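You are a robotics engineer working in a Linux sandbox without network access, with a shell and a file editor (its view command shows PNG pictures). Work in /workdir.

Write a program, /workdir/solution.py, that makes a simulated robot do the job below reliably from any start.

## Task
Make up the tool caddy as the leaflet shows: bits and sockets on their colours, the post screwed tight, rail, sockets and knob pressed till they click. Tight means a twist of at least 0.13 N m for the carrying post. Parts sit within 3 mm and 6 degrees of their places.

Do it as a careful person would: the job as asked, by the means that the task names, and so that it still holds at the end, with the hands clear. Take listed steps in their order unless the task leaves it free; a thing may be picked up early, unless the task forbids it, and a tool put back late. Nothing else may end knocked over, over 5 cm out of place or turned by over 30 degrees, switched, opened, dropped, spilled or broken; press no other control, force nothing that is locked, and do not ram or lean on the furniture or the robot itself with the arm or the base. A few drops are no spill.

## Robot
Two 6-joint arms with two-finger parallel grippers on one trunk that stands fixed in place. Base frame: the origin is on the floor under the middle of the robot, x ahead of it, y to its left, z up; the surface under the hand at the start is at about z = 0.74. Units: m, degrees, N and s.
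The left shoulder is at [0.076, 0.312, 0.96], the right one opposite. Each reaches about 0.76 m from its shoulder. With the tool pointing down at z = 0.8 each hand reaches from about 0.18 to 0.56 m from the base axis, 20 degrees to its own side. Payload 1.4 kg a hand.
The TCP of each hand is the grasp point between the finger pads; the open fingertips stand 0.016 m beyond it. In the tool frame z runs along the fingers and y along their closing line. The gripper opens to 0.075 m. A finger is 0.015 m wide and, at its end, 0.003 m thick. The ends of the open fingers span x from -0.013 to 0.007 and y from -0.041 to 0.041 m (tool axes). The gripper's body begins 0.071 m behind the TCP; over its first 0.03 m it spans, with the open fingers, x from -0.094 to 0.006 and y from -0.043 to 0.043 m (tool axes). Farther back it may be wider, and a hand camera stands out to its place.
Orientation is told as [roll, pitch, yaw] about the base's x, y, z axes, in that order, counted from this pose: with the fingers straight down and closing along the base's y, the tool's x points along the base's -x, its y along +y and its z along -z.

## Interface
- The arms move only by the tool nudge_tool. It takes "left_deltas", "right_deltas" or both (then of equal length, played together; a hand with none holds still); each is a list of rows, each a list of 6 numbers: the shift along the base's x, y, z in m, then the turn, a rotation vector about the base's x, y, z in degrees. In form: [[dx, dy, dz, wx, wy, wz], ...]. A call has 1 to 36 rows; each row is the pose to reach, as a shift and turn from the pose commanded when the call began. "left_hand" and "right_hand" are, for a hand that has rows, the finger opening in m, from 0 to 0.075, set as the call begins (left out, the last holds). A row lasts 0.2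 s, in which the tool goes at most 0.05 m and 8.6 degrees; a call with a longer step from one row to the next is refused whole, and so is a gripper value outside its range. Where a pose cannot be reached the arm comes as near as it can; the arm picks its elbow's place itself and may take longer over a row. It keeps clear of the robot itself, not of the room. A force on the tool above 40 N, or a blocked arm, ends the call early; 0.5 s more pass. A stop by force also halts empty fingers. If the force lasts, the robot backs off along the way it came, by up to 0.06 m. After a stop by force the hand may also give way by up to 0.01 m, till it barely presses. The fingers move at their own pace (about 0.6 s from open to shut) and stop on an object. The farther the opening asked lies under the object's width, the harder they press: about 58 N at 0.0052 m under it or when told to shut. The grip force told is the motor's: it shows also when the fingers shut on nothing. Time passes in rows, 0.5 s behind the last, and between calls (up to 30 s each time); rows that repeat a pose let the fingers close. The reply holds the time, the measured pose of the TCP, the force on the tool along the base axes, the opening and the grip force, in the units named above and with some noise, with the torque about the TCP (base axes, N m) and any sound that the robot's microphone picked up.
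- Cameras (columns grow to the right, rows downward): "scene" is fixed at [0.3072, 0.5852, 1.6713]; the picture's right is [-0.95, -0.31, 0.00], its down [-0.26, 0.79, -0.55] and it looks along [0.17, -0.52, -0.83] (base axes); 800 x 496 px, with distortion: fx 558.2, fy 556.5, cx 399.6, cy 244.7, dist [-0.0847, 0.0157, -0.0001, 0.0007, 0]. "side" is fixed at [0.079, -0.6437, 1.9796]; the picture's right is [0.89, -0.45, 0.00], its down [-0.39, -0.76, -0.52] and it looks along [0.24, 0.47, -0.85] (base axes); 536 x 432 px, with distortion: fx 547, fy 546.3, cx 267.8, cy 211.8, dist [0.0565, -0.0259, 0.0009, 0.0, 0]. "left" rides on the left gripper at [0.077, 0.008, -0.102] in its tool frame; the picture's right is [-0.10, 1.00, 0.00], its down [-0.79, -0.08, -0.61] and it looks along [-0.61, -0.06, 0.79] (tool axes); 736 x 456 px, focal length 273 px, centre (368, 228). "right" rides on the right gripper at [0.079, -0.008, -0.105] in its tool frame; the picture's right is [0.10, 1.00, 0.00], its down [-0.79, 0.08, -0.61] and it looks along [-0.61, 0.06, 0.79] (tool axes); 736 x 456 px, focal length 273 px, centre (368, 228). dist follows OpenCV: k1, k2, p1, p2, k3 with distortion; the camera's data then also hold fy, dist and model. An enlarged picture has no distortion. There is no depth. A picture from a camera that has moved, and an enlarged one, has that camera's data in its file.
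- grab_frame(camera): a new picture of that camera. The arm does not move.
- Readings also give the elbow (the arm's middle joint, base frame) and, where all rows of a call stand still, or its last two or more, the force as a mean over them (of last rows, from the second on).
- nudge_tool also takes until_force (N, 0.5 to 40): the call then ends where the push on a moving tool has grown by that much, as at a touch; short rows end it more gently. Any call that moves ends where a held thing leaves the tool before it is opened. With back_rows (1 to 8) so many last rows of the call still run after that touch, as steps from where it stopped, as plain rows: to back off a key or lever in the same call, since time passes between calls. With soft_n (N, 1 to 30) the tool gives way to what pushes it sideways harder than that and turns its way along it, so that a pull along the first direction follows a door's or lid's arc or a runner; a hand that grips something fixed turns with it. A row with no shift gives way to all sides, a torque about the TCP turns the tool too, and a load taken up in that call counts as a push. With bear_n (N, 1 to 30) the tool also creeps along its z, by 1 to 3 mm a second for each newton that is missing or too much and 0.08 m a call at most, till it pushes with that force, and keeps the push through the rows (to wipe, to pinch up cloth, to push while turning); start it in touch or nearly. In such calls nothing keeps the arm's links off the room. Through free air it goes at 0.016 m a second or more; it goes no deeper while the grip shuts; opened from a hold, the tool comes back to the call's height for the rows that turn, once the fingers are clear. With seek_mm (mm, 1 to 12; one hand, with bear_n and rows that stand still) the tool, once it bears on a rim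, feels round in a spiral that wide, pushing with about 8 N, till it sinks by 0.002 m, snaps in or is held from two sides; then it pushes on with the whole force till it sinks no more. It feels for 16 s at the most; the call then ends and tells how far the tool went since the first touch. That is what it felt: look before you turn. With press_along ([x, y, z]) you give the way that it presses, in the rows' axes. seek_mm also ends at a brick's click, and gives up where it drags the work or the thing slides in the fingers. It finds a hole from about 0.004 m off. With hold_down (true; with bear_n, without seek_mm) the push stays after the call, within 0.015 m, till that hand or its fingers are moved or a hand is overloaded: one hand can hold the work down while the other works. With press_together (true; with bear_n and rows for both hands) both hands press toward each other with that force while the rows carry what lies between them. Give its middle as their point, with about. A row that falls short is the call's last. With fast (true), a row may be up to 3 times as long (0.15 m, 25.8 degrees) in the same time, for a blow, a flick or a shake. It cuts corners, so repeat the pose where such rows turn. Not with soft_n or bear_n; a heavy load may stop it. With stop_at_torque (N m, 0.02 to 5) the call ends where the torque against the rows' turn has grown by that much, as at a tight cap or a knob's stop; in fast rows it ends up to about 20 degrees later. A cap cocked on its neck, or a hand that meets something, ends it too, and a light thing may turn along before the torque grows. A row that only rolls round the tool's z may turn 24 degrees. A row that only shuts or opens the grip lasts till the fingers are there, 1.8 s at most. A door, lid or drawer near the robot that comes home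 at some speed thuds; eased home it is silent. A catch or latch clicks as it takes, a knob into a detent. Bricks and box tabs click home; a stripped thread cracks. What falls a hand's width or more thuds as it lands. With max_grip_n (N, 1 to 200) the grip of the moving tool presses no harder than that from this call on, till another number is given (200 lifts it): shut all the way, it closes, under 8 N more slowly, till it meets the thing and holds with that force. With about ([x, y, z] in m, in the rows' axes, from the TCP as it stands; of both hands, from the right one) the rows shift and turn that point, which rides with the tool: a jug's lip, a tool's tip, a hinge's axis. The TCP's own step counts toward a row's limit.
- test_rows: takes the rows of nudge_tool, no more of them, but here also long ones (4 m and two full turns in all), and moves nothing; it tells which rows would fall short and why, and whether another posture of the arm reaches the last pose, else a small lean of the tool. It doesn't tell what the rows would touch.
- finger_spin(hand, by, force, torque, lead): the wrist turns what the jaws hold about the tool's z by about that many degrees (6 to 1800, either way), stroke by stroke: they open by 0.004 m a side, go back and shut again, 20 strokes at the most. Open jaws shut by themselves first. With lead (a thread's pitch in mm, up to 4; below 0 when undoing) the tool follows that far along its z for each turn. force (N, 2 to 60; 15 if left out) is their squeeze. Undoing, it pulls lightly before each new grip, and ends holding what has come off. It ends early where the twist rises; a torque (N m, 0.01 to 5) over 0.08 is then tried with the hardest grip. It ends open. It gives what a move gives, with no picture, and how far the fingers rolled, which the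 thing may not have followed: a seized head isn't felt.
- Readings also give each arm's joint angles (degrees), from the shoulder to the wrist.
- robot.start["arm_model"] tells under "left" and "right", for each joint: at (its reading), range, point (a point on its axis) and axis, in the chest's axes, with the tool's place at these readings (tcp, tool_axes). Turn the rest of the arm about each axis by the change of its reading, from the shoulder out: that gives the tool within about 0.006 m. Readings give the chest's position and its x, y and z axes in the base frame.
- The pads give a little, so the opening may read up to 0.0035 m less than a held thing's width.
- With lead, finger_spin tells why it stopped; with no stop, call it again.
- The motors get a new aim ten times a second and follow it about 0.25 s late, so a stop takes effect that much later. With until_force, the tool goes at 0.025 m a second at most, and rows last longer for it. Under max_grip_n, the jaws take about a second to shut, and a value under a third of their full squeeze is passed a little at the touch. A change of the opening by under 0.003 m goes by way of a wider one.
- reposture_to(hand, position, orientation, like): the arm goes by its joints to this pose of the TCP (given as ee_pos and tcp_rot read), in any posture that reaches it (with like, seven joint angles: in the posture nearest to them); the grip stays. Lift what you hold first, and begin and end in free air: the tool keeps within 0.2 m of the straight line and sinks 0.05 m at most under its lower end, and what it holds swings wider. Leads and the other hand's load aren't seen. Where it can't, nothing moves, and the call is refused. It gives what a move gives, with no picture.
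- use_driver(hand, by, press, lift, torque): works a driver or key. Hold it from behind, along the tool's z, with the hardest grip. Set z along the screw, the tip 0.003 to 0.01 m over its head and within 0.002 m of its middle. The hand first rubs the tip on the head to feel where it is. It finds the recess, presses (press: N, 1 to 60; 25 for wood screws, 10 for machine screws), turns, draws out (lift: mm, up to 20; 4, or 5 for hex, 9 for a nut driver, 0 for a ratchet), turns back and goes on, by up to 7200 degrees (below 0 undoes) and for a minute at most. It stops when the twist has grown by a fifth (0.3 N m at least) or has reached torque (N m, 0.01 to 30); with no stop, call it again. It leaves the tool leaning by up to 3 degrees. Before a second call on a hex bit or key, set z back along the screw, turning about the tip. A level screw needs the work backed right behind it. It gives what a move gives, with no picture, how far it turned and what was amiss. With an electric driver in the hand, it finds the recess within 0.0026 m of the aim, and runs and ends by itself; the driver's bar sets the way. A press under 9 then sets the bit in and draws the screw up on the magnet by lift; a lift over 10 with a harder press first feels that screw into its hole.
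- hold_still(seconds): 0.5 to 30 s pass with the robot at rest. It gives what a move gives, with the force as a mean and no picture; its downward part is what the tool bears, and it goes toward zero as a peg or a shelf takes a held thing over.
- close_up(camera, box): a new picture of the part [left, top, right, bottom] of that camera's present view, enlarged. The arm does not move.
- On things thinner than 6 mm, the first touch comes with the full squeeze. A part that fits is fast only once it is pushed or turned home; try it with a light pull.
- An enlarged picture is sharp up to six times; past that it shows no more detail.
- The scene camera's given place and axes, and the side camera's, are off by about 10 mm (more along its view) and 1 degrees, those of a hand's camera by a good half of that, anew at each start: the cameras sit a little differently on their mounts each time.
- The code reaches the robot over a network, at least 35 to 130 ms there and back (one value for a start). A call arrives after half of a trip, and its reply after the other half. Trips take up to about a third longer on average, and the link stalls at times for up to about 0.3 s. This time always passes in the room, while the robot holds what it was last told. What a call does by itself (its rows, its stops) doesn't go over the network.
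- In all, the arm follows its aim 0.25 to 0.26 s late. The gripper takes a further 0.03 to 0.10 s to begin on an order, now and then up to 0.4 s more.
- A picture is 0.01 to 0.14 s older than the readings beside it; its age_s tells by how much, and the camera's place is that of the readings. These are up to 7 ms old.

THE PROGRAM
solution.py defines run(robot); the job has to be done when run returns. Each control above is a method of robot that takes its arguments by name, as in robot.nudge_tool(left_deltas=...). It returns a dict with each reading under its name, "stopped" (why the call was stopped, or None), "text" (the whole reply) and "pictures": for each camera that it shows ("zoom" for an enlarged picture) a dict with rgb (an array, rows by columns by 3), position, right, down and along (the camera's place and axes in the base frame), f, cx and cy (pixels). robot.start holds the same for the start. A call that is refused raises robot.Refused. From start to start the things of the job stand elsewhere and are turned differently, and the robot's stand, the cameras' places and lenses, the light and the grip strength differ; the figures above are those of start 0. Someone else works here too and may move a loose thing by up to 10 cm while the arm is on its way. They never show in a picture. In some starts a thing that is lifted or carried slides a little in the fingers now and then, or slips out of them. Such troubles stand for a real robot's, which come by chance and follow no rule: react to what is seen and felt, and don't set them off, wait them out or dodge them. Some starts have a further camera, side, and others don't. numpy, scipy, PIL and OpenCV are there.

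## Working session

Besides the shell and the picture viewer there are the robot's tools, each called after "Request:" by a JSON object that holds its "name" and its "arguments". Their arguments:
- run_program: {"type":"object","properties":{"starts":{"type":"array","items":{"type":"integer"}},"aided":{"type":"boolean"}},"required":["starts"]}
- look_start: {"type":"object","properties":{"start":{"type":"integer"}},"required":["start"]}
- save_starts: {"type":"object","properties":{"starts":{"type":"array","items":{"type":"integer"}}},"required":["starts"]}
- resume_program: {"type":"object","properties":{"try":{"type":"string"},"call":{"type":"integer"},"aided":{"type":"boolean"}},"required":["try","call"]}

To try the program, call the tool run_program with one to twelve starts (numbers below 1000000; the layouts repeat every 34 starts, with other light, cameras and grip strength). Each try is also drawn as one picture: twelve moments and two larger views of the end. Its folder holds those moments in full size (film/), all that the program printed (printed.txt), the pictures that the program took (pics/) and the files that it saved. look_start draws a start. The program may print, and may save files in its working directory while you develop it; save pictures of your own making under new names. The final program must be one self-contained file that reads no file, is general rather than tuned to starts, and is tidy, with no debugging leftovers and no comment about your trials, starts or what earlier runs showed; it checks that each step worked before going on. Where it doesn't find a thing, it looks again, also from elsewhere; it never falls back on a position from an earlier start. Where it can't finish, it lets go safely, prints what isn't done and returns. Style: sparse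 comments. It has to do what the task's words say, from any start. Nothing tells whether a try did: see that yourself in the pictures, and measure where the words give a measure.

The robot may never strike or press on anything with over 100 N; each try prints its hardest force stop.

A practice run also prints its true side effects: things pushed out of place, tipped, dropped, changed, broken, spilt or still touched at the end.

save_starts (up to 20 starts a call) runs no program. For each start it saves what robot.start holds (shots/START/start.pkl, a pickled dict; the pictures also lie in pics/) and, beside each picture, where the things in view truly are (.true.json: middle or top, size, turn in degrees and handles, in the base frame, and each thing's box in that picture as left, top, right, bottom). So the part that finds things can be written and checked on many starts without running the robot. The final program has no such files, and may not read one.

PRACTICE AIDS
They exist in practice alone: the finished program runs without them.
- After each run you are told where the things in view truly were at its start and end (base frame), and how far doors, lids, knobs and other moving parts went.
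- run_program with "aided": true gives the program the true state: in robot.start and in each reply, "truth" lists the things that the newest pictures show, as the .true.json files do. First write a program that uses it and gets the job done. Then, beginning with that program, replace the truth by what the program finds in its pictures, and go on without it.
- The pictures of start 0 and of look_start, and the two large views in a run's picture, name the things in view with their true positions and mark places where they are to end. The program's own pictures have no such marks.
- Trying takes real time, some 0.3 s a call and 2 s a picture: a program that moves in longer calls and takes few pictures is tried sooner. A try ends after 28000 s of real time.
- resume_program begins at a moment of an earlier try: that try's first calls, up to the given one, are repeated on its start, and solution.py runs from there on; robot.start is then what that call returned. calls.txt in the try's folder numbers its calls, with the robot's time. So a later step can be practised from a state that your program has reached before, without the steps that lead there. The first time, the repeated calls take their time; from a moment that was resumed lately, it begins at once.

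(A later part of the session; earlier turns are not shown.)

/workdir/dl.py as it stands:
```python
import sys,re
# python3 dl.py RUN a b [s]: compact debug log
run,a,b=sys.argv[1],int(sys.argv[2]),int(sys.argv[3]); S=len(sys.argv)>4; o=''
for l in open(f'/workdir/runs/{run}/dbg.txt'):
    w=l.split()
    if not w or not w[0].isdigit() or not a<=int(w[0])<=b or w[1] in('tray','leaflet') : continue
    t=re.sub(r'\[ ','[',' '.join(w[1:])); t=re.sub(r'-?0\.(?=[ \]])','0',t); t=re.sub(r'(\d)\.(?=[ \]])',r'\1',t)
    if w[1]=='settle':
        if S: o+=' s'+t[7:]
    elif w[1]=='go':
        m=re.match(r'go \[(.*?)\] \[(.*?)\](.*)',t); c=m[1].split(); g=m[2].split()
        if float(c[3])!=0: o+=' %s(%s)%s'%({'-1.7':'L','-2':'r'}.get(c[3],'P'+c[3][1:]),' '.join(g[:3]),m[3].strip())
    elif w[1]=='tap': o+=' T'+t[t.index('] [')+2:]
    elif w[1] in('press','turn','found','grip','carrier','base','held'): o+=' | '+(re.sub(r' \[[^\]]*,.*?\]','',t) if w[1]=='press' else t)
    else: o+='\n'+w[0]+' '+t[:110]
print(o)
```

Request:
{"name": "run_program", "arguments": {"starts": [0,1,4,6], "aided": true}}

```text
start 0: the program ran to its end; ended at 266 s after 177 calls; force stops 0; side effects: caddy level is still touched; picture: runs/026_start0/film.png
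truly, at the start (base frame, m): caddy base middle [0.485, 0.031, 0.757], turned -95.0 degrees; bit holder middle [0.539, 0.317, 0.754], turned 74.0 degrees; red ringed bit middle [0.433, 0.26, 0.769], turned -90.0 degrees; orange ringed bit middle [0.478, 0.296, 0.769], turned -90.0 degrees; yellow ringed bit middle [0.433, 0.368, 0.769], turned -90.0 degrees; green ringed bit middle [0.478, 0.332, 0.769], turned -90.0 degrees; blue ringed bit middle [0.478, 0.26, 0.769], turned -90.0 degrees; purple ringed bit middle [0.433, 0.332, 0.769], turned -90.0 degrees; white ringed bit middle [0.478, 0.368, 0.769], turned -90.0 degrees; black ringed bit middle [0.433, 0.296, 0.769], turned -90.0 degrees; pocket level middle [0.711, 0.359, 0.751], turned 67.0 degrees; bit driver middle [0.47, -0.424, 0.753], turned -94.0 degrees; socket rail middle [0.518, -0.169, 0.753], turned 0.0 degrees; red ringed socket middle [0.466, -0.335, 0.758], turned 93.0 degrees; orange ringed socket middle [0.632, 0.002, 0.754], turned -130.0 degrees; yellow ringed socket middle [0.582, -0.345, 0.758], turned -117.0 degrees
truly, at the end (base frame, m): caddy base middle [0.417, 0.047, 0.757], turned -94.0 degrees; bit holder middle [0.539, 0.317, 0.754], turned 74.0 degrees; red ringed bit middle [0.433, 0.26, 0.769], turned -90.0 degrees; orange ringed bit middle [0.478, 0.296, 0.769], turned -90.0 degrees; yellow ringed bit middle [0.433, 0.368, 0.769], turned -90.0 degrees; green ringed bit middle [0.478, 0.332, 0.769], turned -90.0 degrees; blue ringed bit middle [0.478, 0.26, 0.769], turned -90.0 degrees; purple ringed bit middle [0.433, 0.332, 0.769], turned -90.0 degrees; white ringed bit middle [0.478, 0.368, 0.769], turned -90.0 degrees; black ringed bit middle [0.433, 0.296, 0.769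], turned -90.0 degrees; pocket level middle [0.263, 0.445, 0.918], turned 31.0 degrees; bit driver middle [0.47, -0.424, 0.753], turned -94.0 degrees; socket rail middle [0.518, -0.169, 0.753], turned 0.0 degrees; red ringed socket middle [0.466, -0.335, 0.758], turned 93.0 degrees; orange ringed socket middle [0.632, 0.002, 0.754], turned -130.0 degrees; yellow ringed socket middle [0.582, -0.345, 0.758], turned -117.0 degrees
base: the base is not where it was
level: something is in the way
level: it has slid in the fingers
Stopping: there is no place for the level
there is no place for the level
there is no place for the level
there is no place for the level
there is no place for the level
there is no place for the level
there is no place for the level
there is no place for the level
Not done: level, driver, post, knob, rail, red socket, orange socket, yellow socket, green socket, blue socket, purple socket, holder, red bit, orange bit, yellow bit, green bit, blue bit, purple bit, white bit, black bit

start 1: the program ran to its end; ended at 879 s after 507 calls; force stops 1, the hardest at 40 N; side effects: none; picture: runs/026_start1/film.png
truly, at the start (base frame, m): caddy base middle [0.474, -0.08, 0.757], turned 92.0 degrees; bit holder middle [0.706, 0.271, 0.75], turned -84.0 degrees; red ringed bit middle [0.433, 0.16, 0.769], turned -90.0 degrees; orange ringed bit middle [0.478, 0.196, 0.769], turned -90.0 degrees; yellow ringed bit middle [0.433, 0.268, 0.769], turned -90.0 degrees; green ringed bit middle [0.478, 0.232, 0.769], turned -90.0 degrees; blue ringed bit middle [0.478, 0.16, 0.769], turned -90.0 degrees; purple ringed bit middle [0.433, 0.232, 0.769], turned -90.0 degrees; white ringed bit middle [0.478, 0.268, 0.769],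 turned -90.0 degrees; black ringed bit middle [0.433, 0.196, 0.769], turned -90.0 degrees; pocket level middle [0.668, -0.013, 0.751], turned 162.0 degrees; bit driver middle [0.393, -0.396, 0.757], turned 85.0 degrees; socket rail middle [0.518, -0.269, 0.753], turned 0.0 degrees; red ringed socket middle [0.613, -0.114, 0.754], turned -127.0 degrees; orange ringed socket middle [0.603, -0.076, 0.754], turned 82.0 degrees; yellow ringed socket middle [0.672, -0.18, 0.754], turned -86.0 degrees
truly, at the end (base frame, m): caddy base middle [0.381, -0.032, 0.757], turned 89.0 degrees; bit holder middle [0.706, 0.271, 0.75], turned -84.0 degrees; red ringed bit middle [0.433, 0.169, 0.769], turned -92.0 degrees; orange ringed bit middle [0.479, 0.204, 0.769], turned -91.0 degrees; yellow ringed bit middle [0.436, 0.277, 0.769], turned -90.0 degrees; green ringed bit middle [0.48, 0.24, 0.769], turned -89.0 degrees; blue ringed bit middle [0.478, 0.169, 0.769], turned -91.0 degrees; purple ringed bit middle [0.435, 0.241, 0.769], turned -89.0 degrees; white ringed bit middle [0.481, 0.276, 0.769], turned -87.0 degrees; black ringed bit middle [0.434, 0.205, 0.769], turned -90.0 degrees; pocket level middle [0.351, -0.104, 0.767], turned 89.0 degrees; bit driver middle [0.312, -0.032, 0.769], turned -2.0 degrees; socket rail middle [0.518, -0.269, 0.753], turned 0.0 degrees; red ringed socket middle [0.613, -0.114, 0.754], turned -127.0 degrees; orange ringed socket middle [0.603, -0.076, 0.754], turned 82.0 degrees; yellow ringed socket middle [0.672, -0.18, 0.754], turned -86.0 degrees
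post: stopped in row 5 (right hand): the force on the tool passed its limit at 40 N (the readings are from after the stop); the commanded pose is now the measured one
post: it does not go in
post: it does not go in
post: it does not go in
post: something is in the way
post: it is not where it was
Stopping: the post does not come tight
Not done: post, knob, rail, red socket, orange socket, yellow socket, green socket, blue socket, purple socket, holder, red bit, orange bit, yellow bit, green bit, blue bit, purple bit, white bit, black bit

start 4: the program ran to its end; ended at 1020 s after 737 calls; force stops 0; side effects: none; picture: runs/026_start4/film.png
truly, at the start (base frame, m): caddy base middle [0.55, -0.097, 0.757], turned 3.0 degrees; bit holder middle [0.557, 0.219, 0.754], turned -82.0 degrees; red ringed bit middle [0.449, 0.161, 0.769], turned -82.0 degrees; orange ringed bit middle [0.488, 0.203, 0.769], turned -82.0 degrees; yellow ringed bit middle [0.434, 0.268, 0.769], turned -82.0 degrees; green ringed bit middle [0.483, 0.238, 0.769], turned -82.0 degrees; blue ringed bit middle [0.493, 0.167, 0.769], turned -82.0 degrees; purple ringed bit middle [0.439, 0.232, 0.769], turned -82.0 degrees; white ringed bit middle [0.478, 0.274, 0.769], turned -82.0 degrees; black ringed bit middle [0.444, 0.197, 0.769], turned -82.0 degrees; pocket level middle [0.568, 0.043, 0.751], turned -12.0 degrees; bit driver middle [0.518, -0.421, 0.757], turned -90.0 degrees; socket rail middle [0.518, -0.269, 0.753], turned 0.0 degrees; red ringed socket middle [0.455, -0.478, 0.754], turned 71.0 degrees; orange ringed socket middle [0.387, -0.01, 0.754], turned 150.0 degrees; yellow ringed socket middle [0.71, -0.387, 0.754], turned 2.0 degrees
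truly, at the end (base frame, m): caddy base middle [0.415, -0.018, 0.757], turned 3.0 degrees; bit holder middle [0.556, 0.22, 0.754], turned -82.0 degrees; red ringed bit middle [0.448, 0.162, 0.769], turned -82.0 degrees; orange ringed bit middle [0.488, 0.204, 0.769], turned -82.0 degrees; yellow ringed bit middle [0.434, 0.269, 0.769], turned -82.0 degrees; green ringed bit middle [0.483, 0.239, 0.769], turned -82.0 degrees; blue ringed bit middle [0.493, 0.168, 0.769], turned -82.0 degrees; purple ringed bit middle [0.438, 0.233, 0.769], turned -82.0 degrees; white ringed bit middle [0.478, 0.275, 0.769], turned -82.0 degrees; black ringed bit middle [0.443, 0.198, 0.769], turned -82.0 degrees; pocket level middle [0.342, 0.006, 0.767], turned 3.0 degrees; bit driver middle [0.414, 0.05, 0.769], turned -87.0 degrees; socket rail middle [0.518, -0.269, 0.753], turned 0.0 degrees; red ringed socket middle [0.455, -0.478, 0.754], turned 71.0 degrees; orange ringed socket middle [0.258, 0.058, 0.754], turned 149.0 degrees; yellow ringed socket middle [0.71, -0.387, 0.754], turned 2.0 degrees
post: it is not where it was
post: it has shifted
post: it is not where it was
post: the base is not to be seen
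post: the base is not to be seen
post: the base is not to be seen
post: the base is not to be seen
post: the base is not to be seen
post: the base is not to be seen
Stopping: the post cannot be put in place
Not done: post, knob, rail, red socket, orange socket, yellow socket, green socket, blue socket, purple socket, holder, red bit, orange bit, yellow bit, green bit, blue bit, purple bit, white bit, black bit

start 6: the program ran to its end; ended at 1445 s after 1051 calls; force stops 0; side effects: none; picture: runs/026_start6/film.png
truly, at the start (base frame, m): caddy base middle [0.339, -0.029, 0.757], turned -15.0 degrees; bit holder middle [0.569, 0.279, 0.754], turned -79.0 degrees; red ringed bit middle [0.461, 0.218, 0.769], turned -91.0 degrees; orange ringed bit middle [0.507, 0.253, 0.769], turned -91.0 degrees; yellow ringed bit middle [0.463, 0.326, 0.769], turned -91.0 degrees; green ringed bit middle [0.507, 0.289, 0.769], turned -91.0 degrees; blue ringed bit middle [0.506, 0.217, 0.769], turned -91.0 degrees; purple ringed bit middle [0.462, 0.29, 0.769], turned -91.0 degrees; white ringed bit middle [0.508, 0.325, 0.769], turned -91.0 degrees; black ringed bit middle [0.462, 0.254, 0.769], turned -91.0 degrees; pocket level middle [0.576, 0.039, 0.751], turned -93.0 degrees; bit driver middle [0.58, -0.434, 0.756], turned -78.0 degrees; socket rail middle [0.518, -0.219, 0.753], turned 0.0 degrees; red ringed socket middle [0.605, -0.072, 0.754], turned -163.0 degrees; orange ringed socket middle [0.542, -0.33, 0.758], turned -13.0 degrees; yellow ringed socket middle [0.555, -0.049, 0.754], turned -50.0 degrees
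truly, at the end (base frame, m): caddy base middle [0.393, 0.362, 0.757], turned -16.0 degrees; bit holder middle [0.638, 0.521, 0.754], turned -100.0 degrees; red ringed bit middle [0.521, 0.513, 0.769], turned -98.0 degrees; orange ringed bit middle [0.576, 0.528, 0.769], turned -105.0 degrees; yellow ringed bit middle [0.563, 0.612, 0.769], turned -99.0 degrees; green ringed bit middle [0.59, 0.561, 0.769], turned -98.0 degrees; blue ringed bit middle [0.563, 0.495, 0.769], turned -109.0 degrees; purple ringed bit middle [0.549, 0.579, 0.769], turned -102.0 degrees; white ringed bit middle [0.605, 0.594, 0.769], turned -98.0 degrees; black ringed bit middle [0.535, 0.546, 0.769], turned -106.0 degrees; pocket level middle [0.332, 0.408, 0.767], turned -16.0 degrees; bit driver middle [0.412, 0.427, 0.769], turned -106.0 degrees; socket rail middle [0.381, 0.213, 0.753], turned -10.0 degrees; red ringed socket middle [0.604, 0.013, 0.749], turned -65.0 degrees; orange ringed socket middle [0.542, 0.106, 0.754], turned -165.0 degrees; yellow ringed socket middle [0.569, 0.062, 0.754], turned 45.0 degrees
driver: the fingers did not get round it
driver: it has shifted
driver: the fingers did not get round it
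driver: the fingers did not get round it
driver: the arm does not get there
driver: the arm does not get there
driver: the base is not where it was
post: it is not where it was
post: the base is not to be seen
post: the base is not to be seen
post: it is not where it was
Stopping: the post cannot be put in place
Not done: post, knob, rail, red socket, orange socket, yellow socket, green socket, blue socket, purple socket, holder, red bit, orange bit, yellow bit, green bit, blue bit, purple bit, white bit, black bit
```

```bash
cd /workdir && python3 dl.py 026_start0 54 400 | cut -c1-420; echo; python3 dl.py 026_start6 54 330 | cut -c1-420
```

```text
56 sightings [7, 9]
56 sightings [10, 10]
56 sightings [10, 10]
56 block 0.66
56 bits [0.66 0.77 0.53 0.64 0.81 0.67 0.7 0.65] [0.17 0.22 0.17 0.17 0.15 0.17 0.23 0.3 ] | found holder 0.63 [0.004 -0.009 1 0.544 0.316 0.745] | found rail 0.59 [0.005 -0.009 1 0.521 -0.172 0.744] | found driver 0.67 [0.002 -0.003 1 0.472 -0.426 0.74 ] | found level 0.74 [-0.002 0.011 1 0.719 0.357 0.739] | found knob 0.66 [0.001 -0.001 1 0.716 -0.223 0.739] | found red socket 0.80 [0 0.001 1 0.469 -0.338 0.744] |
56 == survey t=72 cpu=34
56 drag [-0.07 0.02] []
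56 take base left -0.6 staging tilt 0 [0.488 0.029 0.74 ] | base 0.37 275 [-1.1 2.9 0 0 0 0 ] | base 0.38 281 [-6.1 3 -0.4 0 0 0 ]
58 TROUBLE base the base is not where it was
84 find base 0.57 [8.3 3.2 -0.5 0 0 -0.2]
84 find base 0.94 [9.5 29 -0.4 0 0 0.1]
84 block 0.66
84 bits [0.58 0.74 0.41 0.59 0.8 0.61 0.7 0.6 ] [0.17 0.22 0.17 0.17 0.15 0.17 0.27 0.3 ] | found holder 0.54 [0 -0.003 1 0.546 0.316 0.743] | found rail 0.75 [0.003 -0.01 1 0.522 -0.171 0.743] | found driver 0.58 [0.004 -0.005 1 0.473 -0.428 0.739] | found level 0.70 [0.003 0.002 1 0.721 0.358 0.738] | found knob 0.65 [0 0 1 0.717 -0.223 0.738] | found red socket 0.69 [0 0.001 1 0.469 -0.339 0.743] | found orange so
84 drag [-0.1 0.03] []
84 take base left -0.7 staging tilt 0 [0.516 0.017 0.74 ] | base 0.97 264 [0.7 -0.5 1 -0.2 -0.1 -0.1] | grip 30.7 of 31.0 [-0.3 0.3 -0.9 0.1 -0.1 0 ] | base 0.96 296 [-0.7 1.4 1.4 -0.1 -0.1 0.3]
103 == base t=166 cpu=53
103 take level left -10.4 staging tilt 47 [0.721 0.358 0.738]
106 sight 0.92 [-1.9 -0.7 -0.3 -0.1 -1 1.6] | grip 15.2 of 16.0 [0.5 0.9 0.6 -0.1 0 0.2] | held first 0.57 | held 0.69 140 [3.9 -0.1 -1.2 0 -2.9 -0.8] P1(27.3 -0.8 20.9) P1(33.5 -1.3 19.4)
122 TROUBLE level something is in the way
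171 find base 0.95 [-0.7 0.3 0.3 0 0 0.1]
171 block 0.63
171 bits [0.58 0.72 0.47 0.6 0.79 0.64 0.73 0.63] [0.17 0.19 0.17 0.17 0.14 0.17 0.28 0.26] | found holder 0.53 [-0.004 -0.013 1 0.545 0.316 0.744] | found rail 0.64 [0.001 -0.02 1 0.521 -0.171 0.745] | found driver 0.63 [0 -0.001 1 0.472 -0.426 0.74 ] | found knob 0.74 [0.001 0 1 0.716 -0.222 0.738] | found red socket 0.82 [-0.001 0 1 0.469 -0.337 0.744] | found orange socket 0.73 [0 0 1 0.637 0 0.74 ] | found yello
175 TROUBLE level it has slid in the fingers
175 STOP there is no place for the level


54 sightings [9, 8]
54 sightings [9, 8]
54 sightings [9, 8]
54 block 0.60
54 bits [0.26 0.37 0.21 0.25 0.41 0.35 0.36 0.25] [0.08 0.13 0.08 0.08 0.08 0.09 0.11 0.23] | found holder 0.60 [0.003 -0.004 1 0.564 0.277 0.743] | found rail 0.56 [0.003 0.013 1 0.512 -0.221 0.743] | found driver 0.16 [-0.019 -0.003 1 0.476 -0.455 0.743] | found level 0.70 [-0.02 -0.012 1 0.571 0.039 0.74 ] | found knob 0.52 [0.001 0 1 0.274 -0.23 0.739] | found red socket 0.48 [-0.001 0 1 0.6 -0.072 0.738] | found
54 == survey t=70 cpu=34
79 find base 0.88 [-0.3 0.1 -0.7 0 0.2 0 ]
79 block 0.56
79 bits [0.26 0.36 0.33 0.29 0.51 0.38 0.41 0.26] [0.11 0.14 0.11 0.11 0.09 0.11 0.12 0.21] | found holder 0.60 [-0.001 0.002 1 0.565 0.277 0.742] | found rail 0.56 [0.015 0.016 1 0.511 -0.221 0.742] | found driver 0.28 [0.253 -0.967 -0.004 0.565 -0.42 0.761] | found level 0.73 [-0.024 -0.009 1 0.572 0.038 0.739] | found knob 0.78 [0 0 1 0.273 -0.234 0.738] | found red socket 0.43 [0.001 -0.001 1 0.596 -0.076 0.74 ] 
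127 find base 0.96 [0.5 0 -0.5 0 0 0 ]
127 block 0.61
127 bits [0.33 0.45 0.34 0.38 0.5 0.4 0.42 0.3 ] [0.11 0.14 0.12 0.11 0.09 0.13 0.13 0.24] | found holder 0.53 [-0.002 -0.009 1 0.564 0.278 0.743] | found rail 0.64 [0.009 0.008 1 0.511 -0.222 0.742] | found driver 0.63 [-0.016 -0.015 1 0.571 -0.437 0.742] | found level 0.74 [-0.014 0.006 1 0.573 0.037 0.738] | found knob 0.51 [-0.001 0 1 0.273 -0.229 0.741] | found red socket 0.63 [0 -0.001 1 0.599 -0.075 0.739] | f
127 drag [0.03 0 ] []
127 take base left -0.8 staging tilt 8 [0.334 -0.029 0.74 ] | base 0.87 254 [-0.9 -0.3 1.1 -0.3 0 0 ] | grip 22.9 of 22.6 [0.4 -0.1 -1 -0.1 0.1 0.1] | base 0.90 242 [-1 -1.9 1.2 -0.4 0.2 -0.7]
146 == base t=214 cpu=72
146 take level left -7.0 staging tilt 30 [0.573 0.037 0.738]
149 sight 0.64 [-1.6 -1.7 -0.2 0.3 0 0.3] | grip 15.2 of 16.0 [-3.2 0.5 -1.5 -0.2 -0.6 0.2] | held 0.92 80 [-0.3 -0.6 -0.6 -0.3 0 0.3] P1(-1 -0.2 -2.9)
169 take level left -1.1 final tilt 0 [0.439 0.1 0.74 ]
173 sight 0.81 [-2.7 0.6 -1.4 -0.6 0.3 0 ] | grip 15.0 of 16.0 [0.4 0.7 1 0 0 -0.1] | held 0.92 69 [-0.2 0.1 -3.2 -0.1 0.1 -0.2] | base 0.88 225 [1 -0.7 0.1 -0.3 0 -0.2] L(1.7 -6.7 11) L(-3.3 -3.7 8.5) P4(-0.1 0.7 1.7) | base 0.90 225 [-0.5 0.1 0.7 -0.3 0 0.1]
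193 seated level 0.92 [-0.6 -0.1 0.7 -2.6 0.8 0.1]
193 == level t=276 cpu=74
193 take driver right -1.4 final tilt 9 [0.571 -0.437 0.742]
197 sight 0.55 [0.4 1.6 -1.8 -0.2 -0.5 0.4]
205 TROUBLE driver the fingers did not get round it
231 find base 0.93 [-0.1 1.9 -0.3 0 0 0.1]
231 block 0.60
231 bits [0.27 0.38 0.23 0.29 0.44 0.35 0.43 0.29] [0.09 0.14 0.09 0.09 0.09 0.12 0.11 0.21] | found holder 0.76 [-0.004 -0.009 1 0.565 0.277 0.742] | found rail 0.53 [0.001 0.013 1 0.512 -0.223 0.742] | found driver 0.21 [0.039 -0.005 0.999 0.575 -0.448 0.739] | found knob 0.80 [0 0 1 0.274 -0.23 0.74 ] | found red socket 0.58 [0 0 1 0.599 -0.075 0.738] | found orange socket 0.71 [0 -0.001 1 0.534 -0.333 0.743] | fo
231 take driver right -2.8 final tilt 6 [0.575 -0.448 0.739]
235 sight 0.60 [-4.6 12.8 0.6 0.1 -1.5 10.4]
235 TROUBLE driver it has shifted
235 take driver right -3.6 final tilt 29 [0.57 -0.435 0.739]
239 sight 0.52 [-0.2 -1 -0.3 0 -0.3 0 ]
248 TROUBLE driver the fingers did not get round it
274 find base 0.94 [0.1 -0.8 -0.7 0 0.1 -0.1]
274 block 0.55
274 bits [0.24 0.34 0.33 0.28 0.47 0.37 0.41 0.27] [0.1 0.13 0.1 0.1 0.09 0.11 0.11 0.19] | found holder 0.69 [0 -0.007 1 0.565 0.277 0.742] | found rail 0.61 [0.016 0.009 1 0.513 -0.222 0.743] | found driver 0.57 [-0.023 -0.007 1 0.569 -0.436 0.743] | found knob 0.77 [0.001 -0.001 1 0.274 -0.234 0.738] | found red socket 0.47 [0.001 -0.001 1 0.597 -0.076 0.739] | found orange socket 0.60 [0.001 0.001 1 0.539 -0.333 
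274 take driver right -4.0 final tilt 9 [0.569 -0.436 0.743]
278 sight 0.54 [2.1 0.3 -2.2 -0.1 -0.4 0.1]
286 TROUBLE driver the fingers did not get round it
```

```bash
cd /workdir && wc -l src/*.py && ls
```

```text
   157 src/arm.py
    99 src/calib.py
    28 src/debug.py
   617 src/job.py
   136 src/kin.py
   127 src/parts.py
   269 src/plan.py
   131 src/shapes.py
   268 src/vision.py
   296 src/world.py
  2128 total
CAL0.pkl
P7.pkl
__pycache__
ana.py
build.py
cal0.py
cal1.py
cal10.pkl
cal2.py
cal3.py
cal4.py
cal6.pkl
ck.py
dbgp.py
dev.py
dims.py
dl.py
exp.py
fr.py
mont.py
o.png
o1.py
o2.png
o2.py
o3.py
o4.py
o5.py
obs.pkl
off.py
ov.py
p1.py
p2.py
pics
runs
shots
solution.py
src
src_old4
src_old5
start0
t1.py
t2.out
t2.py
t3.py
t4.py
t5.py
t6.py
t7.out
t7.py
tr.py
truth.py
v
vs.pkl
```

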